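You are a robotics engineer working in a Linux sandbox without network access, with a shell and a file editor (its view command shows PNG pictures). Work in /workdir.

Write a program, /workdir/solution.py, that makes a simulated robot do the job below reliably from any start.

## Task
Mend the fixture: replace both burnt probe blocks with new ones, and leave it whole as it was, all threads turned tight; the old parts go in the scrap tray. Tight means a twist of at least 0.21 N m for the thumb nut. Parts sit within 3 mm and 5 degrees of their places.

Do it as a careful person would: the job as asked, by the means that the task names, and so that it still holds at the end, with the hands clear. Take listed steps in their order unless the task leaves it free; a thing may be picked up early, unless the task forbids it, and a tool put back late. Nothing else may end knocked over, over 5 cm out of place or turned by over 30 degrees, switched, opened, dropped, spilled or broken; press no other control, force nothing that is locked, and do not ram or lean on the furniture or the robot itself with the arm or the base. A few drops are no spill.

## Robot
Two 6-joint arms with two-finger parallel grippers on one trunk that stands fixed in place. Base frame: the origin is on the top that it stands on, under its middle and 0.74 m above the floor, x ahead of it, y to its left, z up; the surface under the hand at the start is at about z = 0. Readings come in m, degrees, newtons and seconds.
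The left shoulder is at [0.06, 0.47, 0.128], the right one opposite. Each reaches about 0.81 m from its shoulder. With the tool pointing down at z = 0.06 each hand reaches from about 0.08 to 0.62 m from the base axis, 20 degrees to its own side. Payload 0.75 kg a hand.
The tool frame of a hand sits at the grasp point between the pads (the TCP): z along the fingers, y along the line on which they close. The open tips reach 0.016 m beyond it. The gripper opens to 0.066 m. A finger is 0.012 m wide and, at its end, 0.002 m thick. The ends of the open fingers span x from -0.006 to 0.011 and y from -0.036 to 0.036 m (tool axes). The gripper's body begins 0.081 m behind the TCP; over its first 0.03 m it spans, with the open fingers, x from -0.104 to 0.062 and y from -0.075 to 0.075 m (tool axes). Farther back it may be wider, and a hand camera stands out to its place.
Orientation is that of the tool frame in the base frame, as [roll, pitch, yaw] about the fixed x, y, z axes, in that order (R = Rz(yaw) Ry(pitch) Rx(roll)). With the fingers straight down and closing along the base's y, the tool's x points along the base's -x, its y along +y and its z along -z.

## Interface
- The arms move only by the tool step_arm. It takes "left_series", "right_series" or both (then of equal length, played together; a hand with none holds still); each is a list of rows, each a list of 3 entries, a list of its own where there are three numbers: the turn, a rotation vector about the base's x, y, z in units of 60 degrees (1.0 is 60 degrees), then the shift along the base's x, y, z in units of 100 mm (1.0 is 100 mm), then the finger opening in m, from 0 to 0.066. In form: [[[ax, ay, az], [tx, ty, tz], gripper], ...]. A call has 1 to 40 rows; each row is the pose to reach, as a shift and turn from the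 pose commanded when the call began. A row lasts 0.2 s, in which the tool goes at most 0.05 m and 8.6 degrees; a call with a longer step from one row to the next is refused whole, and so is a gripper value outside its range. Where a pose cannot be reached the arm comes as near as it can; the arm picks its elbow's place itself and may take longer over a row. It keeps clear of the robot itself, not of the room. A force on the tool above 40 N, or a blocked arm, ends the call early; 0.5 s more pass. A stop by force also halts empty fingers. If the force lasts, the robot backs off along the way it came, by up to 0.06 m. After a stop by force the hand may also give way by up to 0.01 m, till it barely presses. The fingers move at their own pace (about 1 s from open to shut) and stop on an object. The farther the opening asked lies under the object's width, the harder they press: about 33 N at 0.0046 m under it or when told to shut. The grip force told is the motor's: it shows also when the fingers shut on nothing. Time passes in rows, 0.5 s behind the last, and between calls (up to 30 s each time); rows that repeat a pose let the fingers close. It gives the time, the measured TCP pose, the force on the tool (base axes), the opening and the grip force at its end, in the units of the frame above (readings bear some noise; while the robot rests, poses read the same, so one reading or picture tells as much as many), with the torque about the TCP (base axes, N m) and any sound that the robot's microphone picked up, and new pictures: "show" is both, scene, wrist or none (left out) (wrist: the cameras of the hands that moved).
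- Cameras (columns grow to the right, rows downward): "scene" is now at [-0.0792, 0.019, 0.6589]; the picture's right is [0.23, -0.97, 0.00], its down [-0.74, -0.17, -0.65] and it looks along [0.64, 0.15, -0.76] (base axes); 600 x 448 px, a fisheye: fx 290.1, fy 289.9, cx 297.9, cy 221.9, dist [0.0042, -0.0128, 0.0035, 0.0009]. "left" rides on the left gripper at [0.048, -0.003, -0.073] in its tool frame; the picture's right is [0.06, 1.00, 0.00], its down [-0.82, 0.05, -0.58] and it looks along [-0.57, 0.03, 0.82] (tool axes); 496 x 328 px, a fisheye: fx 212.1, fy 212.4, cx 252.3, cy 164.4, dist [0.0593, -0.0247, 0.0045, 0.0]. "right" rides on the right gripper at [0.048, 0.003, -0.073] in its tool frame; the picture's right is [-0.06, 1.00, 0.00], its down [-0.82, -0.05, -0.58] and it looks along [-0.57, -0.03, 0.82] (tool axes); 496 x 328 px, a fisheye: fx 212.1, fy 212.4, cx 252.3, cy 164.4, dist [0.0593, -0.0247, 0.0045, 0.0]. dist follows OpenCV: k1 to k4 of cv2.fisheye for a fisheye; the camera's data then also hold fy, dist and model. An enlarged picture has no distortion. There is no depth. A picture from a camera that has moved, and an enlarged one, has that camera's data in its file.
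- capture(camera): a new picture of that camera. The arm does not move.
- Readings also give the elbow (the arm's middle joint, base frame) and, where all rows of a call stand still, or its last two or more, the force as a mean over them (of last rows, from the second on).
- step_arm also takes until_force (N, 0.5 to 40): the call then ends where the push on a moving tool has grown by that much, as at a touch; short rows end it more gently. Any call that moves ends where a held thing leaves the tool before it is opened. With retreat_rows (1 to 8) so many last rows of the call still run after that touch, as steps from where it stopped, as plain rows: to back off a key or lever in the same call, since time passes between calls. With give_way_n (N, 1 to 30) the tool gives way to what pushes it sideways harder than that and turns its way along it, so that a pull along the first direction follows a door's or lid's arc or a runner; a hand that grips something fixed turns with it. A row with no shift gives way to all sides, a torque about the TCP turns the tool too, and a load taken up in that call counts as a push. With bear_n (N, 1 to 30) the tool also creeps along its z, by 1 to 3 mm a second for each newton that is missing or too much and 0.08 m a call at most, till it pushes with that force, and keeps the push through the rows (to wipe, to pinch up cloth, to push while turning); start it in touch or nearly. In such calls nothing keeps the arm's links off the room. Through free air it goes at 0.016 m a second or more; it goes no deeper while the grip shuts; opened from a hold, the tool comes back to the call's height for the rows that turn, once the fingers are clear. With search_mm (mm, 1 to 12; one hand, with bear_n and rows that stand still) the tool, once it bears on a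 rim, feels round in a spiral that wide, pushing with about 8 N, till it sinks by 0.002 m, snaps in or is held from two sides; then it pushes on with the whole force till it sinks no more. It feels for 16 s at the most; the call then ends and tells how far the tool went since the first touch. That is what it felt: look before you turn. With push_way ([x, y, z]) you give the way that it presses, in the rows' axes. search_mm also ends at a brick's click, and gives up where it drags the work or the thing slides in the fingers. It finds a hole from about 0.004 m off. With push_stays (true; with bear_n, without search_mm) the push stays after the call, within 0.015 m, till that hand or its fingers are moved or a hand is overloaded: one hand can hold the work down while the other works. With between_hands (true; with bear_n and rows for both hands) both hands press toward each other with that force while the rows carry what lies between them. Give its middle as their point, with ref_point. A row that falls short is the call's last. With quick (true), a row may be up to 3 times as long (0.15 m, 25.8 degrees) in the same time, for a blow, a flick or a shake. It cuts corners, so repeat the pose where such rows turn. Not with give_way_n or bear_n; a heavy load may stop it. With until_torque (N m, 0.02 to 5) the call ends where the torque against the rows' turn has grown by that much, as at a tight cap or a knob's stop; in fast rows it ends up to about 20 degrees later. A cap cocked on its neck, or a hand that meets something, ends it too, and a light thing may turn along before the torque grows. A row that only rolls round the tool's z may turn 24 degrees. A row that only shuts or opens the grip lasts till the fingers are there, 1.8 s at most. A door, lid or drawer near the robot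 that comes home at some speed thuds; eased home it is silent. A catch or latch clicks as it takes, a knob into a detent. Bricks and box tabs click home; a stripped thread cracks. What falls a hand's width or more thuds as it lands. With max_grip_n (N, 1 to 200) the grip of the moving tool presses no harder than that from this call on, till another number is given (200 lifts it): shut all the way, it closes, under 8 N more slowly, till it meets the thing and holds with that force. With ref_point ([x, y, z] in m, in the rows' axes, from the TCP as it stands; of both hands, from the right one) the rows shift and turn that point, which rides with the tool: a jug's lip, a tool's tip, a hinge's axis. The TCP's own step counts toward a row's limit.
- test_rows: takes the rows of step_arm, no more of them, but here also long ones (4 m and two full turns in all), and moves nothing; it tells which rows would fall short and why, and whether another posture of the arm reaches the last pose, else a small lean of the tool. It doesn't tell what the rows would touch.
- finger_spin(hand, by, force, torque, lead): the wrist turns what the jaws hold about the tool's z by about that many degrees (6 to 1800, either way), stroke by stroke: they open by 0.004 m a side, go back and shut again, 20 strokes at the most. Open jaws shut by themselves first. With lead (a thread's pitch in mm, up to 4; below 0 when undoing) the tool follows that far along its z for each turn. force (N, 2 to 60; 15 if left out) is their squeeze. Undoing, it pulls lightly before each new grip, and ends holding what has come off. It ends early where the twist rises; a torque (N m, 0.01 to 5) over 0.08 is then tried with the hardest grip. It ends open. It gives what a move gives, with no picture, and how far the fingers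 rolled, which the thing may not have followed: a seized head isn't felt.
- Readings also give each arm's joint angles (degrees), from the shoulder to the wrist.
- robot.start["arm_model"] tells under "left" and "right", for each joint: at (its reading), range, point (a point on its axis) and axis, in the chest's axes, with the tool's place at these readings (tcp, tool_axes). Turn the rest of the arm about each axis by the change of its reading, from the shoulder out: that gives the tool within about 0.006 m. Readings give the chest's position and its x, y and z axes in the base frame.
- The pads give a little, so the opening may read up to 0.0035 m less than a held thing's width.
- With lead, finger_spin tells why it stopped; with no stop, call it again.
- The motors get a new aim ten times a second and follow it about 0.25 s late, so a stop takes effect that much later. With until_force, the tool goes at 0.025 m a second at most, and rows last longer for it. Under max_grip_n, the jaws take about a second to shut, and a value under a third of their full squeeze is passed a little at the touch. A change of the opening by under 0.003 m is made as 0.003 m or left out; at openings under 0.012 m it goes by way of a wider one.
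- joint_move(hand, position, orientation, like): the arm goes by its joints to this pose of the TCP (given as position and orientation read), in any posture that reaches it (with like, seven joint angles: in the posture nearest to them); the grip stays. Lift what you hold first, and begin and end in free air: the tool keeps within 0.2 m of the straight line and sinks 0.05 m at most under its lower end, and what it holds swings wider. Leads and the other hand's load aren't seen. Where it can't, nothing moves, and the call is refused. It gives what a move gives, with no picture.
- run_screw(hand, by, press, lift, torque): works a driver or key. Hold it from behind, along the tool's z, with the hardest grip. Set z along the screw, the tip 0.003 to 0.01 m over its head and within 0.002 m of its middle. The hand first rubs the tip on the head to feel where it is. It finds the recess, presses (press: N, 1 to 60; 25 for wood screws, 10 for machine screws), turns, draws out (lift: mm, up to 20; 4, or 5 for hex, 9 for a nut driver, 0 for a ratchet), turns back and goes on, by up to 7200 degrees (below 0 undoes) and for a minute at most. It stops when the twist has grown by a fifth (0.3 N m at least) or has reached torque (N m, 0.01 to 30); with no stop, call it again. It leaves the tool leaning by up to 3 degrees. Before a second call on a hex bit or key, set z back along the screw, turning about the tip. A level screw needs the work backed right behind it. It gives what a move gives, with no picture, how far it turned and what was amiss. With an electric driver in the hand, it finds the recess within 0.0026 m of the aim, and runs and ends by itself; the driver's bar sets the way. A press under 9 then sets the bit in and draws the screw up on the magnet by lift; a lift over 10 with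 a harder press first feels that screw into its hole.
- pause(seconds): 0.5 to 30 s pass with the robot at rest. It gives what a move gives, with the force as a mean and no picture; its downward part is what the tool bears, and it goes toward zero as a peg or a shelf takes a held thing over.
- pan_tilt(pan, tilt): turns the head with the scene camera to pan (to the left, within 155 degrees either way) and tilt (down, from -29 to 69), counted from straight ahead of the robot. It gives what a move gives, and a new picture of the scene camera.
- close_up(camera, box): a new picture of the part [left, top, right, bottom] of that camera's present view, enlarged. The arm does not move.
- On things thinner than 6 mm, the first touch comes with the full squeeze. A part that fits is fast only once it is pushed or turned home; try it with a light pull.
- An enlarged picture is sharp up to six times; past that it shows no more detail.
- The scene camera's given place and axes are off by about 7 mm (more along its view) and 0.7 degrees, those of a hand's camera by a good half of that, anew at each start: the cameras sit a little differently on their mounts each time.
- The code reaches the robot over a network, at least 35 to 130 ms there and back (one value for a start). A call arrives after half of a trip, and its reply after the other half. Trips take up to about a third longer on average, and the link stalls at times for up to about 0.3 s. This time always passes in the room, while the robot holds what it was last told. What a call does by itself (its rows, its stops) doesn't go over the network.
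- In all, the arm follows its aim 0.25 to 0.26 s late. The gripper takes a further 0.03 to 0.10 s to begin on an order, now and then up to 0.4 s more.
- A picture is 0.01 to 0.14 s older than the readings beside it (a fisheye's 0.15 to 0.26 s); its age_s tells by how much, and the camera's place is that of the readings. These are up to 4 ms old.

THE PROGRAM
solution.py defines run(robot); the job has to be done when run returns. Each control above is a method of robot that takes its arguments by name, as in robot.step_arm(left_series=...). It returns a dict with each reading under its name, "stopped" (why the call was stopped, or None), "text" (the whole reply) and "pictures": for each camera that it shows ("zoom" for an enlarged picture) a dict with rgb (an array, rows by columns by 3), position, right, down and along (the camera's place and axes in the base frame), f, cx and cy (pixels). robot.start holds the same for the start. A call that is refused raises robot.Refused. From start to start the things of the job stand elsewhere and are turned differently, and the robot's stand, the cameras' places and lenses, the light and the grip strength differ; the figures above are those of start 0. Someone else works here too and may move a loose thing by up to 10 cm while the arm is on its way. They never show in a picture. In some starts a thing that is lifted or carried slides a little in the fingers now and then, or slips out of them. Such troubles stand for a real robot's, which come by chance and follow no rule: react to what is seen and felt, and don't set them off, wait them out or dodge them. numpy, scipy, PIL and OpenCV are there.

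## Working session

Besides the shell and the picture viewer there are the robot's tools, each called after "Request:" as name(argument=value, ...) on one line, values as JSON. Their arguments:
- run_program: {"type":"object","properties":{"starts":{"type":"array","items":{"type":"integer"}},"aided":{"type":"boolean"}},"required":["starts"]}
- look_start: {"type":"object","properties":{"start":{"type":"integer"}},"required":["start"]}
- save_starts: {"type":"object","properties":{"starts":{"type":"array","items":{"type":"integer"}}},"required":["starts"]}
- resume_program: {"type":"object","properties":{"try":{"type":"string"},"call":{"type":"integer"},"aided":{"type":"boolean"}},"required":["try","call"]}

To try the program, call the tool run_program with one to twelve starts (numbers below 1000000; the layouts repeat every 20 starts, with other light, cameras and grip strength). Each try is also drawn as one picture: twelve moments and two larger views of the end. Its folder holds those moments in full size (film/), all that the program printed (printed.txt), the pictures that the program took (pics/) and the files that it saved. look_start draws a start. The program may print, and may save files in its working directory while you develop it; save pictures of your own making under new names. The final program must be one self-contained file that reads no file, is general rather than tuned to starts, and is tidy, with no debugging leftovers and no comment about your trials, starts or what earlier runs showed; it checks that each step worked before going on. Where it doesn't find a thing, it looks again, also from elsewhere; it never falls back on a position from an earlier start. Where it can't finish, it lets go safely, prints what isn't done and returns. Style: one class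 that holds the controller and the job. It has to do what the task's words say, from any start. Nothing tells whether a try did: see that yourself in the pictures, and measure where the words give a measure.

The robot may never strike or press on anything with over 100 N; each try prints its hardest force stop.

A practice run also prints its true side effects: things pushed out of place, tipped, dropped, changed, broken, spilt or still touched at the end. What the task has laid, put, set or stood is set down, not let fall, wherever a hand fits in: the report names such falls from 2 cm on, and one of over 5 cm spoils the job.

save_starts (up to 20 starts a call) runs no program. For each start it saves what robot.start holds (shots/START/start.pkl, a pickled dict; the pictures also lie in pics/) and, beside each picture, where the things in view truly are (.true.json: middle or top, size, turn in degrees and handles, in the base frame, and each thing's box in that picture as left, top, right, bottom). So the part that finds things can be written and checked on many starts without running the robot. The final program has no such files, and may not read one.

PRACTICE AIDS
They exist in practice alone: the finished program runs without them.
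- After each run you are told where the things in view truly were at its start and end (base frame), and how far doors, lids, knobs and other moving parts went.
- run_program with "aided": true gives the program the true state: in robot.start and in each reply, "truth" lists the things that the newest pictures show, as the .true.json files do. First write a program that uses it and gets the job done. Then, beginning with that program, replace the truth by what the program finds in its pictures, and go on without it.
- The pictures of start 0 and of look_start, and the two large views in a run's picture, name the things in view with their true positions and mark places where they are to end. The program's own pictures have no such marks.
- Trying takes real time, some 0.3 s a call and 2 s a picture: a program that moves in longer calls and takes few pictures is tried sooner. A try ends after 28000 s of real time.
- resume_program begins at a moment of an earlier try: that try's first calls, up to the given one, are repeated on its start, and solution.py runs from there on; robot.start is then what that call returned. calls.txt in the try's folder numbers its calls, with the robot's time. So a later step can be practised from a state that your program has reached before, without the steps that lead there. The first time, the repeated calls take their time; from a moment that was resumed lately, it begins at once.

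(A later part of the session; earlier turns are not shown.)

```bash
cd /workdir; cat dev/b_robot.py
```

```text
# ----------------------------------------------------------------------------------------- the job

JOINTS = [0, 1, 3, 4, 5, 6]       # those of the seven readings that move
SIDE = {"left": 1, "right": -1}
WIDE = [98, 0, 398, 300]          # the part of a hand camera's view that holds the work
TRAVEL = 0.13                     # height of the TCP between places
REACH = 0.565                     # of an upright tool at that height, from the arm's foot
SWING = 34                        # degrees by which the tool can be swung just over the mat
ASKEW = 4                         # degrees of lean from which a part doesn't count as standing
GAZES = ((0, 58), (20, 50), (-20, 50), (0, 40))   # pan and tilt of the head
LOW, HIGH = -168, 162             # the wrist's angles at the ends of a stroke
LEAD = PITCH * (HIGH - LOW) / 360
TWIST = 0.38                      # N m at the wrist for a tight nut, with room for friction and noise


class Trouble(Exception):
    """A step didn't work out."""


class FixtureRepair:
    """The controller of both arms, and the job."""

    def __init__(self, robot):
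        self.robot = robot
        self.state = robot.start
        self.lens = dict(robot.start["pictures"])
        self.random = np.random.default_rng(0)
        self.hands = {}
        for hand in SIDE:
            model = robot.start["arm_model"][hand]
            chest = np.array(robot.start["chest position"])
            axes = np.array(model["axis"])[JOINTS]
            u, _, v = np.linalg.svd(np.array(model["tool_axes"]).T)
            self.hands[hand] = dict(
                axes=axes / norm(axes, axis=1)[:, None], points=np.array(model["point"])[JOINTS] + chest,
                zero=np.radians(model["at"])[JOINTS], limits=np.radians(model["range"])[JOINTS],
                home=pose(model["tcp"] + chest, u @ v),
                mount=inv(self.reading(hand)) @ camera_pose(self.lens[hand]),
                errors=np.zeros(9), sightings=[], local=np.eye(4), rest=self.reading(hand), doubt=np.inf,
                sag=np.zeros(3), opening=0.066, part=None, grasp=None)
        self.head = np.eye(4)
        self.fixture = self.mat = self.tall = None
        self.scrap_tray, self.block_tray = (dict(tray, pose=None, seen=True) for tray in (SCRAP_TRAY, BLOCK_TRAY))
        self.parts = []
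        self.to_do = ["take the nuts and plates off", "put the burnt blocks in the scrap tray",
                      "fit the new blocks", "put the plates back", "screw the nuts down tight"]

    # -- readings and kinematics

    def call(self, control, **arguments):
        try:
            reply = getattr(self.robot, control)(**arguments)
        except self.robot.Refused as refusal:
            raise Trouble(str(refusal)) from None
        if "left_position" in reply:
            self.state = reply
        return reply

    def reading(self, hand):
        axes = Rotation.from_euler("xyz", self.state[hand + "_orientation"], degrees=True).as_matrix()
        return pose(self.state[hand + "_position"], axes)

    def joints(self, hand):
        return np.radians(self.state[hand + "_joint angles"])[JOINTS]

    def wrist(self, hand):
        """The last joint's angle, counted about the tool's z."""
        arm = self.hands[hand]
        return np.degrees(self.joints(hand)[5]) * np.sign(arm["axes"][5] @ arm["home"][:3, 2])

    def width(self, hand):
        return self.state[hand + "_grip_width"]

    def chain(self, hand, q):
        """The tool's pose and its Jacobian at these joint angles."""
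        arm = self.hands[hand]
        T, axes, points = np.eye(4), [], []
        for axis, point, angle in zip(arm["axes"], arm["points"], q - arm["zero"]):
            axes.append(T[:3, :3] @ axis)
            points.append(apply(T, point))
            turn = cv2.Rodrigues(axis * angle)[0]
            T = T @ pose(point - turn @ point, turn)
        T = T @ arm["home"]
        return T, np.c_[np.cross(axes, T[:3, 3] - points), axes].T

    def corrected(self, hand, q, reading, errors):
        """Where the tool truly is, given six joint offsets and three of the arm's foot."""
        return pose(errors[6:]) @ self.chain(hand, q + errors[:6])[0] @ inv(self.chain(hand, q)[0]) @ reading

    def tool(self, hand):
        arm = self.hands[hand]
        return arm["local"] @ self.corrected(hand, self.joints(hand), self.reading(hand), arm["errors"])

    def solve(self, hand, target):
        """The joint readings that bring the tool to the target, and how far it stays short."""
        arm = self.hands[hand]
        goal = pose(-arm["errors"][6:]) @ inv(arm["local"]) @ target
        x, y = goal[:2, 3] - arm["points"][0, :2]
        azimuth = np.degrees(np.arctan2(y, x))
        roll = wrap(heading(goal) - azimuth) * SIDE[hand]
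        q = np.radians([-SIDE[hand] * azimuth, 10, 90, 0, 80, roll])
        for _ in range(30):
            T, J = self.chain(hand, q + arm["errors"][:6])
            miss = gap(goal, T)
            if norm(miss) < 1e-5:
                break
            q = q + np.clip(np.linalg.solve(J.T @ J + 1e-5 * np.eye(6), J.T @ miss), -0.3, 0.3)
            q = np.clip(q, np.maximum(arm["limits"][:, 0], [-9, -9, 0.35, -9, -9, -9]), arm["limits"][:, 1])
        return q, norm(miss)

    def radius(self, hand, T):
        return norm(T[:2, 3] - self.hands[hand]["points"][0, :2])

    def nearer(self, T):
        return min(SIDE, key=lambda hand: self.radius(hand, T) + 0.002 * SIDE[hand])

    # -- motion

    def play(self, hand, steps, **options):
        """Run rows of shifts and turns.

        rest follows where the tool would be without friction; doubt tells how unsure that has become.
        """
        arm, steps = self.hands[hand], np.array(steps)
        rows = [[(v[3:] / np.radians(60)).tolist(), (v[:3] * 10).tolist(), arm["opening"]] for v in steps]
        reply = self.call("step_arm", **{hand + "_series": rows}, **options)
        short = "out of reach" in reply["text"]
        arm["rest"] = moved(arm["rest"], steps[-1])
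        arm["doubt"] += (norm(steps[-1, :3]) / 0.04) ** 2 + (norm(steps[-1, 3:]) / 0.2) ** 2
        if reply["stopped"] or short:
            arm["rest"] = shift(z=-0.02 * self.radius(hand, self.reading(hand))) @ self.reading(hand)
            arm["doubt"] = np.inf
        if arm["part"] and not self.holds(hand, arm["part"]):
            raise Trouble(f"the {arm['part']['kind']} left the fingers")
        if short or (reply["stopped"] and not options):
            raise Trouble(reply["stopped"] or "a pose is out of reach")
        return reply

    def way_to(self, hand, target):
        """The shift and turn that the command needs for the tool to reach the target."""
        q, _ = self.solve(hand, target)
        goal = self.chain(hand, q)[0] @ inv(self.chain(hand, self.joints(hand))[0]) @ self.reading(hand)
        return gap(goal, self.hands[hand]["rest"])

    def move(self, hand, target, pace=0.03):
        """Go straight to the target; friction leaves the tool some millimetres off."""
        now = self.tool(hand)
        q_from, q_to = self.joints(hand), self.solve(hand, target)[0]
        turn = SIDE[hand] * np.degrees((q_to[5] - q_from[5]) - (q_to[0] - q_from[0]))
        if abs(turn) > 150:
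            halfway = pose((now[:3, 3] + target[:3, 3]) / 2) @ spin(heading(now) + turn / 2) @ DOWN
            self.move(hand, halfway, pace)
        way = self.way_to(hand, target)
        n = int(np.ceil(max(norm(way[:3]) / pace, np.degrees(norm(way[3:])) / 7, 1)))
        share = np.cumsum(np.r_[0.4, np.ones(n - 1), 0.6])
        share = share / share[-1]
        for first in range(0, len(share), 40):
            done = share[first - 1] if first else 0
            self.play(hand, np.outer(share[first:first + 40] - done, way))

    def dither(self, hand, path, sizes):
        """Follow a path while all joints swing to and fro, which frees them of their friction."""
        load = np.interp(self.radius(hand, self.reading(hand)), [0.3, 0.55], [0, 1])
        degrees = [0.25, 0.55 + 0.45 * load, -0.7 - 0.25 * load, -0.4, 0.5, 0.3]
        wave = self.chain(hand, self.joints(hand))[1] @ np.radians(degrees)
        self.play(hand, path + np.outer(sizes * (-1) ** np.arange(len(sizes)), wave))

    def shake(self, hand, way, pace=0.004, fade=15):
        """A short, exact move."""
        n = int(np.clip(np.ceil(norm(way[:3]) / pace), 1, 24))
        sizes = np.r_[np.full(n, 2.0), np.linspace(2.2, 0.3, fade), 0]
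        self.dither(hand, np.outer(np.minimum(np.arange(1, len(sizes) + 1) / n, 1), way), sizes)

    def settle(self, hand, target, across=0.001, height=0.002, pace=0.004):
        """Bring the tool to a nearby target in free air, to within the given bounds."""
        arm = self.hands[hand]
        for slack in (1, 1, 1.2, 1.5, 2, 3):
            self.shake(hand, self.way_to(hand, target), pace)
            arm["doubt"] = max(1 / (1 + 1 / arm["doubt"]), 0.4)
            arm["rest"] = moved(arm["rest"], arm["doubt"] * gap(self.reading(hand), arm["rest"]))
            miss = gap(target, self.tool(hand)) / slack
            if norm(miss[:2]) < across and abs(miss[2]) < height and norm(miss[3:]) < np.radians(0.6):
                return
        if norm(miss[:3]) > 0.002:
            raise Trouble("the hand doesn't get to its aim")

    def roll(self, hand, angle, opening=None, rise=0.0, pace=22, **options):
        """Set the fingers, then turn the last joint to an angle, and no other joint with it."""
        arm = self.hands[hand]
        degrees = angle - self.wrist(hand)
        n = int(np.ceil(abs(degrees) / pace + 1e-6))
        share = np.arange(1 if opening is None else 0, n + 1) / n
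        arm["opening"] = arm["opening"] if opening is None else opening
        axis = arm["rest"][:3, 2] + arm["sag"]
        rest = shift(z=rise) @ arm["rest"] @ spin(degrees)
        reply = self.play(hand, np.outer(share, np.r_[0, 0, rise, axis / norm(axis) * np.radians(degrees)]), **options)
        if not reply["stopped"]:
            arm["rest"] = rest
        return reply

    def learn_sag(self, hand, angle):
        """Roll in free air; the tool's wobble tells how far it hangs off its commanded axis."""
        arm = self.hands[hand]
        before, degrees = self.reading(hand), angle - self.wrist(hand)
        arm["sag"] = np.zeros(3)
        self.roll(hand, angle)
        wobble = complex(*(self.reading(hand)[:3, 2] - before[:3, 2])[:2])
        off = wobble / (np.exp(-1j * np.radians(degrees)) - 1)
        arm["sag"] = np.clip([off.real, off.imag, 0], -0.04, 0.04)
        arm["rest"] = self.reading(hand)

    def grip(self, hand, opening):
        self.hands[hand]["opening"] = opening
        for _ in range(3):
            before = self.width(hand)
            self.play(hand, np.zeros((1, 6)))
            if abs(self.width(hand) - opening) < 0.0015 or abs(self.width(hand) - before) < 0.0005:
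                break
            if opening == 0 and self.state[hand + "_finger_force"] > 15:
                break

    def lift(self, hand, height, rows):
        self.play(hand, np.outer(np.arange(1, rows + 1) / rows, [0, 0, height, 0, 0, 0]))

    def rise(self, hand, z=TRAVEL):
        for _ in range(3):
            now = self.tool(hand)
            if now[2, 3] > z - 0.004:
                break
            self.lift(hand, min(z - now[2, 3] + 0.004, 0.2), 6)

    def go(self, hand, target):
        """Travel to a pose in free air, by way of a safe height."""
        self.rise(hand)
        if norm(gap(target, self.tool(hand))[:2]) > 0.02 and target[2, 3] < TRAVEL - 0.005:
            self.move(hand, at_height(target, TRAVEL))
        self.move(hand, target)

    def park(self, hand, turn=0):
        spot = shift(0.32, 0.46 * SIDE[hand], 0.29) @ spin(turn) @ DOWN
        if turn or norm(gap(spot, self.tool(hand))[:3]) > 0.03:
            self.rise(hand, 0.17)
            self.move(hand, spot, 0.04)

    def use(self, hand):
        """Get the other hand out of this one's way."""
        self.park("left" if hand == "right" else "right")

    # -- seeing

    def from_hand(self, hand, picture):
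        """A picture of the hand's camera with that camera's true pose, and the things that block its view."""
        arm, tool = self.hands[hand], self.tool(hand)
        screens = placed(gripper(self.width(hand)), tool)
        held = placed(arm["part"]["solids"], tool @ arm["grasp"]) if arm["part"] else []
        return dict(picture, camera=tool @ arm["mount"], screens=screens + held, fingers=screens)

    def hand_view(self, hand):
        return self.from_hand(hand, self.call("close_up", camera=hand, box=WIDE)["pictures"]["zoom"])

    def scene_view(self, gaze):
        if norm(np.subtract(self.state["head pan, tilt"], gaze)) > 2:
            self.call("pan_tilt", pan=gaze[0], tilt=gaze[1])
        picture = self.lens["scene"] = self.call("capture", camera="scene")["pictures"]["scene"]
        return dict(picture, camera=self.head @ camera_pose(picture), screens=[])

    def scene_detail(self, point, radius):
        """An enlarged part of the scene camera's view, round a point."""
        lens = self.lens["scene"]
        local = apply(inv(self.head @ camera_pose(lens)), point)
        half = np.clip(lens["f"] * radius / norm(local), 40, 150)
        middle = np.clip(project(lens, local), half, np.array(lens["rgb"].shape[1::-1]) - half)
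        box = [int(v) for v in np.r_[middle - half, middle + half]]
        picture = self.call("close_up", camera="scene", box=box)["pictures"]["zoom"]
        return dict(picture, camera=self.head @ camera_pose(picture), screens=[])

    def calibrate_camera(self, hand):
        """Find where the hand's camera sits, from the outlines of the fingers at two openings."""
        arm, steps = self.hands[hand], span(0.013, 0.001)
        candidates = twists(grid(steps, steps, steps, [0], [0], [0]))
        for turn in (0, -60, -110, 40):  # each has another background
            self.park(hand, turn * SIDE[hand])
            sights = []
            for opening, box in ((0.03, [168, 70, 338, 240]), (0.066, [138, 40, 368, 270])):
                self.grip(hand, opening)
                picture = self.call("close_up", camera=hand, box=box)["pictures"]["zoom"]
                sights.append((dict(picture, camera=arm["mount"], screens=[]), finger_tips(self.width(hand))))
            scores = sum(outline_scores(view, tips, np.eye(4), candidates) for view, tips in sights)
            found = fit(sights, np.eye(4), spread(6, 0.25), candidates[scores.argmax()], 10, 0.001)
            if found.share > 0.7:
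                arm["mount"] = inv(found.pose) @ arm["mount"]
                return
        raise Trouble("the fingers can't be made out")

    def stack(self, but=None):
        """The parts that are on the fixture, in its frame."""
        return [solid for part in self.parts if part["fitted"] and part is not but
                for solid in placed(part["solids"], shift(z=part["raised"]) @ part["place"])]

    def sight_fixture(self, hand, view):
        """Measure the true pose of the hand against the fixture; improve the arm's model and the view by it."""
        arm, tool = self.hands[hand], self.tool(hand)
        solids = BASE + self.stack()
        fits = [fit([(view, solids)], self.fixture, spread(2, 0.6))] if len(arm["sightings"]) > 1 else []
        if not fits or fits[0].share < 0.75:
            turns = twists(np.radians(grid([0], [0], [0], span(16, 2), span(16, 2), span(9, 3))))
            candidates = view["camera"] @ turns @ inv(view["camera"]) @ self.fixture
            guess = candidates[outline_scores(view, solids, self.fixture, candidates, 4).argmax()]
            fits.append(fit([(view, solids)], self.fixture, spread(15, 6), guess, 24))
        T, share, _, information = best(fits)
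        if share < 0.6:
            return False
        T = fit([(view, BASE + unseen(self.stack()))], T, spread(1, 0.3), reach=3).pose  # the parts have some play
        true = self.fixture @ inv(T) @ tool
        covariance = inv(information + np.diag(spread(20, 8) ** -2.0)) + np.diag(spread(0.3, 0.12) ** 2)
        arm["sightings"].append((self.joints(hand), self.reading(hand), true, np.linalg.cholesky(inv(covariance)).T))
        self.refit_arm(hand)
        arm["local"] = true @ inv(self.corrected(hand, self.joints(hand), self.reading(hand), arm["errors"]))
        view.update(self.from_hand(hand, view))
        return True

    def refit_arm(self, hand):
        arm = self.hands[hand]
        sigma = np.r_[np.radians([2, 1, 1, 6, 2.5, 4]), 0.006, 0.006, 0.003]
        sightings = arm["sightings"][:3] + arm["sightings"][3:][-7:]

        def misses(errors):
            out = [errors / sigma]
            for q, reading, true, weight in sightings:
                miss = true @ inv(self.corrected(hand, q, reading, errors))
                out.append(weight @ untwist(inv(self.fixture) @ miss @ self.fixture))
            return np.concatenate(out)

        arm["errors"] = least_squares(misses, arm["errors"], x_scale=sigma, loss="soft_l1", max_nfev=8).x

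    def find_fixture(self):
        """Find the fixture with the scene camera, and correct that camera's pose by it."""
        solids = BASE + self.stack()
        nearby = twists(grid(span(0.02, 0.004), span(0.02, 0.004), [0], [0], [0], np.radians(span(6, 3))))
        for gaze in GAZES:
            view = self.scene_view(gaze)
            guesses = []
            for T in patches(view, "blue", 0.067, (0.035, 0.11), (0.1, 0.24)):
                scores = outline_scores(view, solids, T, T @ nearby, 1.0)
                guesses.append((scores.max(), T @ nearby[scores.argmax()]))
            for _, guess in sorted(guesses, key=lambda g: -g[0])[:2]:
                view = self.scene_detail(apply(guess, (0, 0, 0.04)), 0.14)
                T, share = fit([(view, solids)], guess, spread([20, 20, 8], [0.7, 0.7, 10]), reach=24)[:2]
                if share > 0.65:
                    ray = T[:3, 3] - view["camera"][:3, 3]
                    self.fixture = at_height(pose(-0.3 * ray * T[2, 3] / ray[2]) @ level(T), 0)
                    self.head = self.fixture @ inv(T)
                    return
        raise Trouble("the fixture isn't in sight")

    def calibrate_arm(self, hand):
        """Look at the fixture from three poses, or more where it can't be made out."""
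        side = SIDE[hand]
        self.use(hand)
        for x, y, z, turn in ((0, 0.11, 0.19, -90), (0, 0.14, 0.14, -65), (0, 0.07, 0.135, -90),
                              (0.02, 0.15, 0.2, -100), (0, 0.1, 0.16, -80)):
            self.move(hand, self.fixture @ shift(x, side * y, z) @ spin(side * turn) @ DOWN)
            self.sight_fixture(hand, self.hand_view(hand))
            if len(self.hands[hand]["sightings"]) > 2:
                return
        raise Trouble("the fixture can't be made out from the hand")
```

```bash
cd /workdir; sed -n 1,330p dev/c_job.py
```

```text
    def survey(self, gaze=GAZES[0]):
        """With both hands out of the way, map the bare mat, the trays, and what is too tall to pass over."""
        for hand in SIDE:
            self.park(hand)
        view = self.scene_view(gaze)
        self.mat = cv2.medianBlur((hue_map(plan_view(view, 0), "green") > 0.4).astype(np.uint8), 5)
        if self.tall is None:
            labels = cv2.connectedComponents(1 - self.mat)[1]
            outer = np.r_[labels[0], labels[-1], labels[:, 0], labels[:, -1]]
            self.tall = np.isin(labels, outer[outer > 0]).astype(np.uint8)
        for tray in (self.scrap_tray, self.block_tray):
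            sides = np.array(tray["size"][:2])
            for T in patches(view, tray["hue"], 0.8 * tray["size"][2], sides - 0.015, sides + 0.035):
                if distance(T, self.fixture) > 0.1:
                    tray["pose"] = T
        return view

    def find_trays(self):
        for gaze in GAZES:
            self.survey(gaze)
            if self.block_tray["pose"] is not None and self.scrap_tray["pose"] is not None:
                return
        raise Trouble("a tray isn't in sight")

    def loose_parts(self, but):
        return [part for part in self.parts if part["seen"] and part is not but]

    def free_spot(self, part, hands, near=None):
        """A pose on the bare mat, near a place or else the fixture, where these hands can handle the part."""
        taken = 1 - self.mat
        mark(taken, self.fixture, rect(0.13, 0.25))
        for other in self.loose_parts(part):
            mark(taken, level(other["pose"]), rect(other["size"][0] + 0.01, other["size"][1] + 0.01))
        half = max(part["size"][1] / 2 - 0.023, 0)
        room = cv2.distanceTransform(1 - taken, cv2.DIST_L2, 5) * CELL
        room = cv2.erode(room, np.ones((1, 2 * int(half / CELL) + 1), np.uint8))
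        headroom = cv2.distanceTransform(1 - self.tall, cv2.DIST_L2, 5) * CELL
        radii = [norm(MAP - self.hands[hand]["points"][0, :2], axis=2) for hand in hands]
        most, least = np.max(radii, 0), np.min(radii, 0)
        cost = norm(MAP - (self.fixture if near is None else near)[:2, 3], axis=2)
        if near is None:
            cost += (6 * np.maximum(0.06 - room, 0) + 4 * np.maximum(0.14 - headroom, 0)
                     + 3 * np.maximum(most - 0.5, 0) + 6 * np.maximum(0.29 - least, 0))
            if len(hands) == 1:  # the middle strip is kept for what goes from hand to hand
                cost += 0.15 * (abs(MAP[..., 1]) < 0.09 + half)
        cost[(room < 0.042) | (headroom < 0.1) | (most > REACH) | (least < 0.24)] = np.inf
        if np.isinf(cost.min()):
            raise Trouble(f"there is no room for the {part['kind']}")
        return shift(*MAP[np.unravel_index(cost.argmin(), cost.shape)])

    def sight_held(self, hand, view):
        """Measure how the held part sits in the fingers: it may have slid or swung."""
        arm = self.hands[hand]
        tips = self.tool(hand) @ TIPS
        sights = [(dict(view, screens=view["fingers"]), placed(arm["part"]["solids"], inv(TIPS) @ arm["grasp"]))]
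        sigma = spread([2, 0.6, 3], [0.7, 4, 8 if arm["part"]["kind"] == "nut" else 2])
        found = fit(sights, tips, sigma, reach=8, step=0.002)
        if found.share < 0.85:
            guesses = tips @ twists(grid(span(0.012, 0.002), [0], span(0.009, 0.0015), [0],
                                         np.radians(span(24, 4)), [0]))
            guesses = [*guesses[outline_scores(*sights[0], tips, guesses).argsort()[:-40:-5]],
                       tips @ shift(z=0.003), tips @ shift(z=0.006)]
            other = best(fit(sights, T, sigma, reach=8, step=0.002) for T in guesses)
            found = other if other.share > found.share + 0.03 else found
        if found.share >= 0.55:
            arm["grasp"] = TIPS @ inv(tips) @ found.pose @ inv(TIPS) @ arm["grasp"]
            view.update(self.from_hand(hand, view))

    def sight_seated(self, view, part):
        """Whether a part is at its place on the fixture; notes how far it stands above its seat."""
        seat, solids = self.seat(part), part["solids"]
        view = dict(view, screens=view["screens"] + placed(BASE[1:2] + self.stack(part), self.fixture))
        turns = np.radians(span(12, 6)) if part["kind"] == "nut" else [0]
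        guesses = seat @ twists(grid([0], [0], np.arange(0, part["entry"] - part["seat"], 0.001), [0], [0], turns))
        guess = guesses[outline_scores(view, solids, seat, guesses, 1.5).argmax()]
        T, share = fit([(view, solids)], guess, spread([0.7, 0.7, 3], [2, 0.7, 3]), reach=8, step=0.002)[:2]
        if share < 0.55 or distance(T, seat) > 0.003:
            return False
        part.update(fitted=True, raised=max(T[2, 3] - seat[2, 3], 0), seen=False)
        return True

    def sight_loose(self, view, part, guess, wide=False):
        """Fit a thing that lies much as guessed."""
        view = dict(view, screens=view["screens"] + placed(BASE[:1], self.fixture))
        for reach, step, turn, blur in ((0.018, 0.003, 8, 4.0), (0.003, 0.001, 3, 1.5))[not wide:]:
            steps = twists(grid(span(reach, step), span(reach, step), [0], [0], [0], np.radians(span(3 * turn, turn))))
            guesses = pose(guess[:3, 3]) @ steps @ pose(axes=guess[:3, :3])
            guess = guesses[outline_scores(view, part["solids"], guess, guesses, blur).argmax()]
        slack = 1.2 if lean(guess) < ASKEW else 5
        found = fit([(view, part["solids"])], guess, spread(4, [slack, slack, 8]), reach=8, step=0.002)
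        return found._replace(pose=level(found.pose)) if lean(found.pose) < ASKEW else found

    def search_view(self, view, part, near):
        """Look for a loose thing as it last lay, then wherever its colour shows; notes its pose."""
        others = [self.where(p) for p in self.parts
                  if p is not part and p["kind"] == part["kind"] and (p["seen"] or p["fitted"])]

        def wanted(T):
            return distance(T, near) < 0.17 and all(distance(T, other) > 0.018 for other in others)

        def fits():
            if part["seen"]:
                yield [self.sight_loose(view, part, part["pose"], True)]
            for T in match_silhouettes(view, part, wanted):
                yield [self.sight_loose(view, part, P) for P in [T] + [level(T)] * int(ASKEW < lean(T) < 30)]

        found = []
        for some in fits():
            found += [f for f in some if f.share > 0.66 and wanted(f.pose) and self.rests(part, f.pose)]
            if any(f.share > 0.8 and lean(f.pose) < 120 for f in found):
                break
        if found:
            T = max(found, key=lambda f: f.merit + 0.04 * (lean(f.pose) < ASKEW)).pose
            part.update(pose=T, seen=True, fitted=False)
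        return bool(found)

    def rests(self, part, T):
        """Whether a thing at this pose would lie on something, and not in it."""
        points = apply(T, corners(part["solids"]))
        highest = 0.09 if distance(T, self.fixture) < 0.13 else 0.032
        sunk = clearance(points, placed(BASE[:1], self.fixture)) < -0.006
        return -0.012 < points[:, 2].min() < highest and not sunk

    def look_at(self, hand, T, z=0.15):
        """A view from the hand of the surroundings of a place."""
        radius = self.radius(hand, T)
        outward = pose((*self.hands[hand]["points"][0, :2], z)) @ spin(self.bearing(hand, T))
        self.use(hand)
        self.go(hand, outward @ shift(np.clip(radius - 0.06, np.clip(radius, 0.22, 0.27), 0.52)) @ DOWN)
        return self.hand_view(hand)

    def likely_spots(self, part):
        """Where to look for a part: where it was, then wherever the scene camera shows its colour."""
        last, size = self.where(part), np.sort(part["size"])
        if part["fitted"] or part["seen"]:
            yield last
        for gaze in GAZES[:3]:
            found = patches(self.survey(gaze), part["hue"], 0.01, size[[0, 2]] / 2, 1.4 * size[1:] + 0.03)
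            found = [T for T in found if all(distance(T, p["pose"]) > 0.015 for p in self.loose_parts(part))]
            yield from sorted(found, key=lambda T: distance(T, last))[:3] + [last, self.fixture]

    def look_for(self, part):
        """Find a part anew; no two looks are from quite the same place."""
        for spot in self.likely_spots(part):
            hand = self.nearer(spot)
            if self.radius(hand, spot) < REACH + 0.08:
                self.hands[hand]["opening"] = 0.066
                view = self.look_at(hand, shift(*self.random.normal(0, 0.01, 2)) @ spot,
                                    max(spot[2, 3] + 0.06, self.random.uniform(0.14, 0.18)))
                if distance(spot, self.fixture) < 0.15 and self.sight_fixture(hand, view):
                    if self.sight_seated(view, part):
                        return
                if self.search_view(view, part, spot):
                    return
        raise Trouble(f"the {part['kind']} isn't in sight")

    def find_burnt(self, blocks):
        """Tell the two burnt blocks from the good one by their dark tops."""
        tops = grid([-0.0155, -0.0135, 0.0135, 0.0155], span(0.008, 0.004), [0.018])
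        for hand, z in ((self.nearer(self.fixture), 0.15), ("left", 0.17), ("right", 0.17)):
            view = self.look_at(hand, self.fixture, z)
            if self.sight_fixture(hand, view):
                spots = [project(view, apply(inv(view["camera"]) @ self.seat(block), tops)) for block in blocks]
                light = np.median(pixels(view["rgb"], np.array(spots)), axis=(1, 2))
                kinds = ["burnt block" if own < 0.65 * max(light) else "block" for own in light]
                if kinds.count("burnt block") == 2:
                    for block, kind in zip(blocks, kinds):
                        block.update(KINDS[kind], kind=kind)
                    return [block for block in blocks if block["kind"] == "burnt block"]
        raise Trouble("two burnt blocks can't be made out")

    # -- choosing grasps

    def add_part(self, kind, y, T=None):
        """Note a part that belongs at y on the fixture: one that is there, or a loose one near T."""
        self.parts.append(dict(KINDS[kind], kind=kind, place=shift(0, y, KINDS[kind]["seat"]),
                               fitted=T is None, raised=0.0, pose=T, seen=False))
        return self.parts[-1]

    def seat(self, part):
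        return self.fixture @ part["place"]

    def where(self, part):
        return shift(z=part["raised"]) @ self.seat(part) if part["fitted"] else part["pose"]

    def bearing(self, hand, T):
        return np.degrees(np.arctan2(*(T[:2, 3] - self.hands[hand]["points"][0, :2])[::-1]))

    def easy_heading(self, hand, part, T):
        return self.bearing(hand, T) if part["kind"] == "nut" else -90 * SIDE[hand]

    def grasp_pose(self, hand, part, T, goal=None):
        """The tool's pose for the plain grip on a part that stands at T; for far blocks it is swung outward."""
        far = max(self.radius(hand, T), self.radius(hand, T if goal is None else goal))
        angle = np.interp(far, [0.53, 0.61], [0, 17]) if "block" in part["kind"] else 0.0
        easy = self.easy_heading(hand, part, T)
        turn = easy + wrap(heading(T) + 90 - easy, part["period"])
        tips = pose(T[:3, 3] + [0, 0, part["hold"]]) @ spin(turn) @ DOWN @ swing(-angle)
        return tips @ (shift(z=-TIP) if part["kind"] == "nut" else inv(TIPS))

    def carry_pose(self, hand, T):
        """The tool's pose that brings the held part to T, or to T turned in a way that makes no odds."""
        part, back = self.hands[hand]["part"], inv(self.hands[hand]["grasp"])
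        turn = wrap(self.easy_heading(hand, part, T) - heading(T @ back))
        return T @ spin(turn - wrap(turn, part["period"])) @ back

    def landing_pose(self, hand, T):
        """The tool's pose that lands the held part at T, as nearly upright as the tool can be swung."""
        arm, G = self.hands[hand], self.carry_pose(hand, T)
        G = G @ swing(np.clip(pitch(G), -SWING, SWING) - pitch(G))
        middle = apply(G @ arm["grasp"], arm["part"]["solids"][0]["middle"])
        lowest = apply(G @ arm["grasp"], corners(arm["part"]["solids"]))[:, 2].min()
        return pose(T[:3, 3] - [middle[0], middle[1], lowest]) @ G

    def obstacles(self, part):
        solids = placed(BASE + self.stack(part), self.fixture)
        for tray in (self.scrap_tray, self.block_tray):
            solids += placed(walls(*tray["size"]), tray["pose"])
        return solids + [solid for other in self.loose_parts(part) for solid in placed(other["solids"], other["pose"])]

    def odd_grasps(self, hand, part):
        """Grips on a part however it lies, as (cost, tool pose, opening); those that can right it cost least."""
        T = part["pose"]
        middle, easy = apply(T, part["solids"][0]["middle"]), self.bearing(hand, T)
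        floor = min(apply(T, corners(part["solids"]))[:, 2].min(), TRAY_FLOOR)
        for turn in range(0, 180, {"nut": 30, "block": 90, "burnt block": 90}.get(part["kind"], 180)):
            line = (T @ spin(turn))[:3, 0]
            if abs(line[2]) > 0.6:
                continue
            line = line * np.sign(line @ spin(easy)[:3, 1] + 1e-9)
            down = (line[2] * line - [0, 0, 1]) / np.sqrt(1 - line[2] ** 2)
            square = pose(middle, np.c_[np.cross(line, down), line, down])
            opening = min(part["size"][int(turn == 90)] + 0.014, 0.066)
            for angle, depth in grid(span(SWING, SWING / 4), [0.006, 0.0035, 0.001, -0.0015]):
                G = square @ swing(angle) @ shift(z=depth) @ inv(TIPS)
                need = abs(pitch(inv(T) @ G))
                if apply(G, hull_points(opening))[:, 2].min() > floor:
                    yield (1.5 * max(need - SWING, 0) + 0.3 * need + 0.2 * abs(angle) + 30 * abs(line[2])
                           - 2000 * depth, G, opening)

    def choose_grasp(self, hand, part, goal):
        """The tool's pose and opening for a loose part, and whether that is the plain grip; None without room."""
        solids = self.obstacles(part)

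        def room(G, opening):
            points = hull_points(opening)
            return clearance(apply(G, np.r_[points, points - [0, 0, 0.035]]), solids)

        G = self.grasp_pose(hand, part, part["pose"], goal)
        if lean(part["pose"]) < ASKEW and room(G, part["opening"]) > 0.001:
            return G, part["opening"], True
        ranked = []
        for cost, G, opening in self.odd_grasps(hand, part):
            spare = room(G, opening)
            if spare > (0.001 if "plate" in part["kind"] else -0.003):
                ranked.append((cost + 8000 * max(0.004 - spare, 0), G, opening))
        for _, G, opening in sorted(ranked, key=lambda entry: entry[0]):
            if all(self.solve(hand, P)[1] < 0.001 for P in (G, at_height(G @ shift(z=-0.035), TRAVEL))):
                return G, opening, False
        return None

    # -- handling

    def holds(self, hand, part):
        fits = any(-0.006 < self.width(hand) - size < 0.003 for size in part["size"][:2])
        return fits and self.state[hand + "_finger_force"] > 8

    def take_hold(self, hand, part, T):
        """Shut the fingers on the part at T; they bring it square and into their middle."""
        self.grip(hand, 0.0)
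        if not self.holds(hand, part):
            raise Trouble(f"the fingers missed the {part['kind']}")
        grasp, middle = inv(self.tool(hand)) @ T, part["solids"][0]["middle"]
        line = grasp[1, :3]
        k = abs(line[:2]).argmax()
        turn = np.cross(np.eye(3)[k] * np.sign(line[k]), line) / np.sinc(np.arccos(min(abs(line[k]), 1)) / np.pi)
        grasp = grasp @ twist(np.r_[middle, turn]) @ pose(-middle)
        grasp[1, 3] -= apply(grasp, middle)[1]
        self.hands[hand].update(part=part, grasp=grasp)
        part.update(fitted=False, pose=T, seen=False)

    def let_go(self, hand, part):
        """Ease off any push, open the fingers and lift them clear."""
        self.lift(hand, max(self.lag(hand), 0), 1)
        self.hands[hand]["part"] = None
        self.grip(hand, part["opening"])
        self.lift(hand, 0.035, 6)

    def lag(self, hand):
        """How far something keeps the tool above the place where it would hang."""
        return gap(self.reading(hand), self.hands[hand]["rest"])[2]

    def touch(self, hand):
        """The lag that tells a touch from friction; nearer its foot the arm is stiffer."""
        return 0.008 * self.radius(hand, self.reading(hand))

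    def sink(self, hand, depth):
        self.shake(hand, np.r_[0, 0, -depth, 0, 0, 0], 0.002, 8)

    def lower(self, hand, target):
        """Go down in short steps till the tool meets something; gives how far it is above the target."""
        for _ in range(10):
            left = gap(self.tool(hand), target)[2]
            if self.lag(hand) > self.touch(hand) or left < -0.012:
                break
            self.sink(hand, np.interp(left, [0, 0.003], [1.5, 2.2]) * self.touch(hand) - self.lag(hand))
        return gap(self.tool(hand), target)[2]

    def feel(self, hand, first, turn):
        """Press lightly and slide to and fro in four directions, till what is held drops into its place."""
        k = np.arange(1, 37)
        angle = np.radians(first + 45 * ((k - 1) // 8))
        slide = 0.003 * np.sin(k * np.pi / 4) * (k <= 32)
        path = np.zeros((36, 6))
        path[:, 0], path[:, 1] = slide * np.cos(angle), slide * np.sin(angle)
        path[:, 2] = self.lag(hand) - 1.3 * self.touch(hand)
        path[:, 5] = np.radians(turn) * np.sin(k * np.pi / 16) * (k <= 32)
        self.dither(hand, path, np.r_[np.full(28, 2.0), np.linspace(2, 0, 8)])

    def insert(self, hand, target):
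        """Work the held part down to the target, feeling round where it catches."""
        for first, turn in ((0, 0), (22, 1.3), (45, -1.3)):
            if self.lower(hand, target) < 0.0025:
                return
            self.feel(hand, first, turn)
        self.lower(hand, target)

    def set_down(self, hand, T):
        """Stand the held part at T; one that is held askew tips onto its foot as it is let go."""
```

```bash
cd /workdir; sed -n 331,640p dev/c_job.py
```

```text
        arm = self.hands[hand]
        part = arm["part"]
        self.go(hand, shift(z=0.045) @ self.landing_pose(hand, T))
        self.sight_held(hand, self.hand_view(hand))
        target = self.landing_pose(hand, T)
        self.settle(hand, shift(z=0.011) @ target, 0.003, 0.004, pace=0.008)
        if self.lower(hand, target) > 0.009:
            self.mat[mark(np.zeros_like(self.mat), T, rect(*part["size"][:2])) > 0] = 0
            raise Trouble(f"something is in the way of the {part['kind']}")
        part.update(pose=at_height(level(self.tool(hand) @ arm["grasp"]), T[2, 3]), seen=True)
        self.let_go(hand, part)

    def drag(self, hand, plate):
        """Hook the shut fingers into a plate's middle window and draw it into the open."""
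        T = plate["pose"]
        spot = self.free_spot(plate, [hand], T)
        hook = self.grasp_pose(hand, plate, pose(apply(T, (0, 0, 0.006)) - [0, 0, 0.006]) @ spin(heading(T)))
        self.hands[hand]["opening"] = 0.0
        self.go(hand, shift(z=0.04) @ hook)
        self.settle(hand, shift(z=0.018) @ hook, 0.002, 0.003, pace=0.008)
        self.lower(hand, hook)
        self.shake(hand, np.r_[spot[:2, 3] - T[:2, 3], -max(T[2, 3], 0), 0, 0, 0])
        self.lift(hand, 0.045, 8)
        plate["pose"] = spot @ spin(heading(T))
        self.survey()

    def pick_up(self, hand, part, goal):
        """Lift a loose part that is to go to the goal; gives whether the grip is the plain one."""
        arm = self.hands[hand]
        for _ in range(3):
            arm["opening"] = 0.066
            T = part["pose"]
            self.go(hand, at_height(self.grasp_pose(hand, part, T, goal), 0.11 + 0.7 * T[2, 3]))
            if not self.search_view(self.hand_view(hand), part, T):
                raise Trouble(f"the {part['kind']} isn't where it was")
            choice = self.choose_grasp(hand, part, goal)
            if choice or "plate" not in part["kind"] or part["pose"][2, 3] > 0.03:
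                break
            self.drag(hand, part)
        if not choice:
            raise Trouble(f"the fingers have no room at the {part['kind']}")
        G, arm["opening"], plain = choice
        self.go(hand, G @ shift(z=-0.035))
        self.settle(hand, G @ shift(z=-0.019), 0.002, 0.003, pace=0.008)
        T, share = self.sight_loose(self.hand_view(hand), part, part["pose"])[:2]
        if share < 0.6:
            raise Trouble(f"the {part['kind']} isn't where it was")
        self.settle(hand, T @ inv(part["pose"]) @ G, 0.0012, 0.0012)
        if plain and "plate" in part["kind"]:  # the tips go right down to the mat
            self.sink(hand, 0.0025)
        self.take_hold(hand, part, T)
        self.lift(hand, 0.04, 8)
        return plain

    def reach_seat(self, hand, part, deeper=0.0):
        """Bring the open fingers round a part that is on the fixture."""
        G = self.grasp_pose(hand, part, self.where(part))
        self.hands[hand]["opening"] = part["opening"]
        self.go(hand, at_height(G, max(0.115, G[2, 3] + 0.03)))
        self.sight_fixture(hand, self.hand_view(hand))
        self.settle(hand, shift(z=part["size"][2] - part["hold"] + 0.006) @ G, 0.0015, 0.003, pace=0.008)
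        if not self.sight_fixture(hand, self.hand_view(hand)):
            raise Trouble("the fixture can't be made out")
        self.settle(hand, shift(z=-deeper) @ G, 0.001, 0.0012)
        return G

    def take_off(self, hand, part):
        """Lift a plate or a block off the fixture."""
        self.reach_seat(hand, part, 0.0025 * ("plate" in part["kind"]))
        self.take_hold(hand, part, self.where(part))
        self.lift(hand, part["entry"] + 0.017 - part["seat"], 16)

    def put_on(self, hand, part):
        """Lower the held part into its place; it is let go only when it has got there."""
        arm = self.hands[hand]
        home = at_height(self.seat(part), part["stop"])
        above = shift(z=part["entry"] + 0.006 - part["stop"])
        self.go(hand, at_height(self.carry_pose(hand, home), TRAVEL))
        self.sight_held(hand, self.hand_view(hand))
        for _ in range(3):
            if abs(pitch(self.carry_pose(hand, home))) > 24:
                raise Trouble(f"the {part['kind']} has swung in the fingers")
            self.settle(hand, shift(z=0.004) @ above @ self.carry_pose(hand, home), 0.002, 0.003, pace=0.006)
            view = self.hand_view(hand)
            self.sight_held(hand, view)
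            if "plate" not in part["kind"]:  # a plate hides the base
                self.sight_fixture(hand, view)
            self.settle(hand, above @ self.carry_pose(hand, home), 0.0005, 0.0025)
            self.insert(hand, self.carry_pose(hand, home))
            self.sight_held(hand, self.hand_view(hand))
            if gap(self.tool(hand) @ arm["grasp"], home)[2] < 0.003:
                part.update(fitted=True, raised=part["stop"] - part["seat"])
                return self.let_go(hand, part)
            self.lift(hand, self.way_to(hand, above @ self.carry_pose(hand, home))[2], 10)
        raise Trouble(f"the {part['kind']} doesn't go into its place")

    def check_seat(self, hand, part, height):
        """See that a part is at its place, no higher than this."""
        view = self.hand_view(hand)
        if not (self.sight_fixture(hand, view) and self.sight_seated(view, part)):
            raise Trouble(f"the {part['kind']} isn't seen at its place")
        if part["seat"] + part["raised"] > height + 0.003:
            raise Trouble(f"the {part['kind']} stands too high")

    # -- the nuts

    def straddle(self, hand, nut, angle):
        """Put the open fingers round a nut on its stud, with the wrist at the start of a stroke."""
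        G = self.reach_seat(hand, nut)
        self.learn_sag(hand, angle)
        self.settle(hand, pose(G[:3, 3]) @ spin(heading(self.tool(hand))) @ DOWN, 0.0007, 0.0012)

    def roll_back(self, hand, nut, angle):
        """Open the fingers and turn them round the nut, keeping them at its height."""
        off = gap(self.grasp_pose(hand, nut, self.where(nut)), self.tool(hand))[2]
        self.roll(hand, angle, nut["opening"], np.clip(off, -0.0015, 0.0015))

    def unscrew(self, hand, nut):
        """Turn a nut off its stud stroke by stroke; a light pull tells when it is free."""
        self.straddle(hand, nut, HIGH)
        for _ in range(14):
            self.roll_back(hand, nut, HIGH)
            self.roll(hand, LOW, 0.0, LEAD)
            if not self.holds(hand, nut):
                raise Trouble("the fingers missed the nut")
            nut["raised"] = min(nut["raised"] + LEAD, 0.008)
            if nut["raised"] > 0.007:
                before = self.tool(hand)
                self.shake(hand, np.r_[0, 0, 0.008, 0, 0, 0])
                lifted = gap(self.tool(hand), before)[2]
                if lifted > 0.0045:
                    self.take_hold(hand, nut, shift(z=lifted) @ self.where(nut))
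                    self.rise(hand)
                    self.roll(hand, 0)
                    return
                self.lift(hand, -0.008, 1)
        raise Trouble("a nut doesn't come off")

    def tighten(self, hand, nut):
        """Turn a nut on in small steps till the wrist bears the full twist; gives whether it does."""
        self.roll_back(hand, nut, LOW)
        self.grip(hand, 0.0)
        for _ in range(24):
            self.roll(hand, self.wrist(hand) + 3)
            if not self.holds(hand, nut):
                raise Trouble("the nut slipped out of the fingers")
            torques = [self.state[hand + "_wrist_torque"][2]]
            while len(torques) < 4 and np.mean(torques) > TWIST - 0.04:
                torques.append(self.call("pause", seconds=0.5)[hand + "_wrist_torque"][2])
            if np.mean(torques) > TWIST:
                return True
        return False

    # -- the steps of the job

    def fetch(self, part, goal=None):
        """Get a part into a hand that reaches the goal, by way of the mat if need be; gives that hand."""
        reach = REACH + 0.03 * ("block" in part["kind"])
        for _ in range(6):
            T = self.where(part)
            to = T if goal is None else goal
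            if max(self.radius(self.nearer(P), P) for P in (T, to)) > reach:
                raise Trouble(f"the {part['kind']} or its goal is out of reach")
            hand = min(SIDE, key=lambda h: max(self.radius(h, T), self.radius(h, to)) + 0.002 * SIDE[h])
            if self.radius(hand, T) > reach or lean(T) > ASKEW:
                hand = self.nearer(T)
            direct, plain = self.radius(hand, to) <= reach, True
            self.use(hand)
            if not part["fitted"]:
                plain = self.pick_up(hand, part, to if direct else T)
            elif part["kind"] == "nut":
                self.unscrew(hand, part)
            else:
                self.take_off(hand, part)
            if direct and (plain or goal is None or part["kind"] == "burnt block"):
                return hand
            self.set_down(hand, self.free_spot(part, [hand] if direct else SIDE))
        raise Trouble(f"the {part['kind']} can't be stood up")

    def set_aside(self, part):
        self.survey()
        hand = self.fetch(part)
        self.set_down(hand, self.free_spot(part, [hand]))

    def scrap(self, block):
        """Stand a burnt block in its half of the scrap tray."""
        tray = self.scrap_tray
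        self.survey()
        if not self.scrapped(block):
            hand = self.fetch(block, tray["pose"])
            if not any(self.search_view(self.look_at(hand, tray["pose"], z), tray, tray["pose"]) for z in (0.15, 0.2)):
                raise Trouble("the scrap tray isn't where it was")
            spots = [level(tray["pose"] @ shift(0, y, TRAY_FLOOR)) for y in (-0.03, 0.03)]
            others = [p["pose"] for p in self.loose_parts(block) if p["kind"] == block["kind"]] or [self.fixture]
            self.set_down(hand, max(spots, key=lambda T: min(distance(T, P) for P in others)))
        view = self.look_at(self.nearer(tray["pose"]), tray["pose"])
        if not (self.search_view(view, tray, tray["pose"]) and self.search_view(view, block, block["pose"])
                and self.scrapped(block)):
            raise Trouble("the burnt block isn't seen in the scrap tray")

    def scrapped(self, block):
        x, y, z = apply(inv(self.scrap_tray["pose"]) @ self.where(block), block["solids"][0]["middle"])
        return not block["fitted"] and abs(x) < 0.042 and abs(y) < 0.057 and z < 0.028

    def put_back(self, part):
        if not part["fitted"] or part["seat"] + part["raised"] > part["stop"] + 0.003:
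            self.survey()
            hand = self.fetch(part, self.seat(part))
            self.put_on(hand, part)
            self.check_seat(hand, part, part["stop"])

    def screw_down(self, nut):
        """Put a nut on its stud, run it down till it meets the plate, and tighten it."""
        self.put_back(nut)
        hand = self.nearer(self.seat(nut))
        self.use(hand)
        self.straddle(hand, nut, LOW)
        for stroke in range(11):
            self.roll_back(hand, nut, LOW)
            push = 0.003 * (stroke == 0)
            reply = self.roll(hand, HIGH, 0.0, -LEAD - push, 22 if nut["raised"] > 0.003 else 11, until_torque=0.12)
            nut["raised"] = max(nut["raised"] - LEAD, 0)
            if reply["stopped"] and self.tighten(hand, nut):
                self.let_go(hand, nut)
                self.roll(hand, 0)
                return self.check_seat(hand, nut, nut["seat"] - 0.001)
        raise Trouble("a nut doesn't take its thread")

    def free_hands(self):
        """Draw both hands back from the work, and stand what they still hold on the mat."""
        for hand, arm in self.hands.items():
            part = arm["part"]
            if part and not self.holds(hand, part):
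                part["pose"] = at_height(level(self.tool(hand) @ arm["grasp"]), 0)
                arm["part"] = part = None
            if part:
                self.rise(hand)
                self.set_down(hand, self.free_spot(part, [hand]))
            else:
                if arm["opening"] == 0 and self.width(hand) > 0.004:
                    self.grip(hand, min(self.width(hand) + 0.014, 0.066))
                self.rise(hand)
                self.grip(hand, 0.066)
            if abs(self.wrist(hand)) > 100:
                self.roll(hand, 0)

    def attempt(self, step, part, tries=8):
        """Do a step; after any trouble free the hands, find the part anew and do the step again."""
        for count in range(tries):
            try:
                if count:
                    self.free_hands()
                    self.look_for(part)
                return step(part)
            except Trouble as trouble:
                print(f"Trouble with the {part['kind']}: {trouble}.")
        raise Trouble(f"the {part['kind']} couldn't be dealt with in {tries} tries")

    def get_ready(self):
        for hand in SIDE:
            self.calibrate_camera(hand)
        self.find_fixture()
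        self.find_trays()
        for hand in SIDE:
            self.calibrate_arm(hand)

    def mend(self):
        """Do the job, and keep the list of what is still to do."""
        nuts = [self.add_part("nut", y) for y in STUDS]
        plates = [self.add_part(kind, 0) for kind in ("nest plate", "guide plate")]
        blocks = [self.add_part("block", y) for y in POCKETS]
        for block in blocks:  # their colours aren't known yet
            block["solids"] = unseen(block["solids"])
        self.get_ready()
        for part in nuts + plates:
            self.attempt(self.set_aside, part)
        self.to_do.pop(0)
        burnt = self.find_burnt(blocks)
        for block in burnt:
            self.attempt(self.scrap, block)
        self.to_do.pop(0)
        for block in burnt[::-1]:
            new = self.add_part("block", block["place"][1, 3], at_height(self.block_tray["pose"], TRAY_FLOOR))
            self.attempt(self.put_back, new)
        self.to_do.pop(0)
        for plate in plates[::-1]:
            self.attempt(self.put_back, plate)
        self.to_do.pop(0)
        for nut in nuts:
            self.attempt(self.screw_down, nut)
        self.to_do.pop(0)

    def run(self):
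        try:
            self.mend()
            print("The fixture is mended.")
        except Trouble as trouble:
            print(f"Giving up: {trouble}. Not done: {'; '.join(self.to_do)}.")
        for _ in range(3):
            try:
                self.free_hands()
                for hand in SIDE:
                    self.park(hand)
                return
            except Trouble as trouble:
                print(f"Trouble in clearing the hands: {trouble}.")


def run(robot):
    FixtureRepair(robot).run()
```

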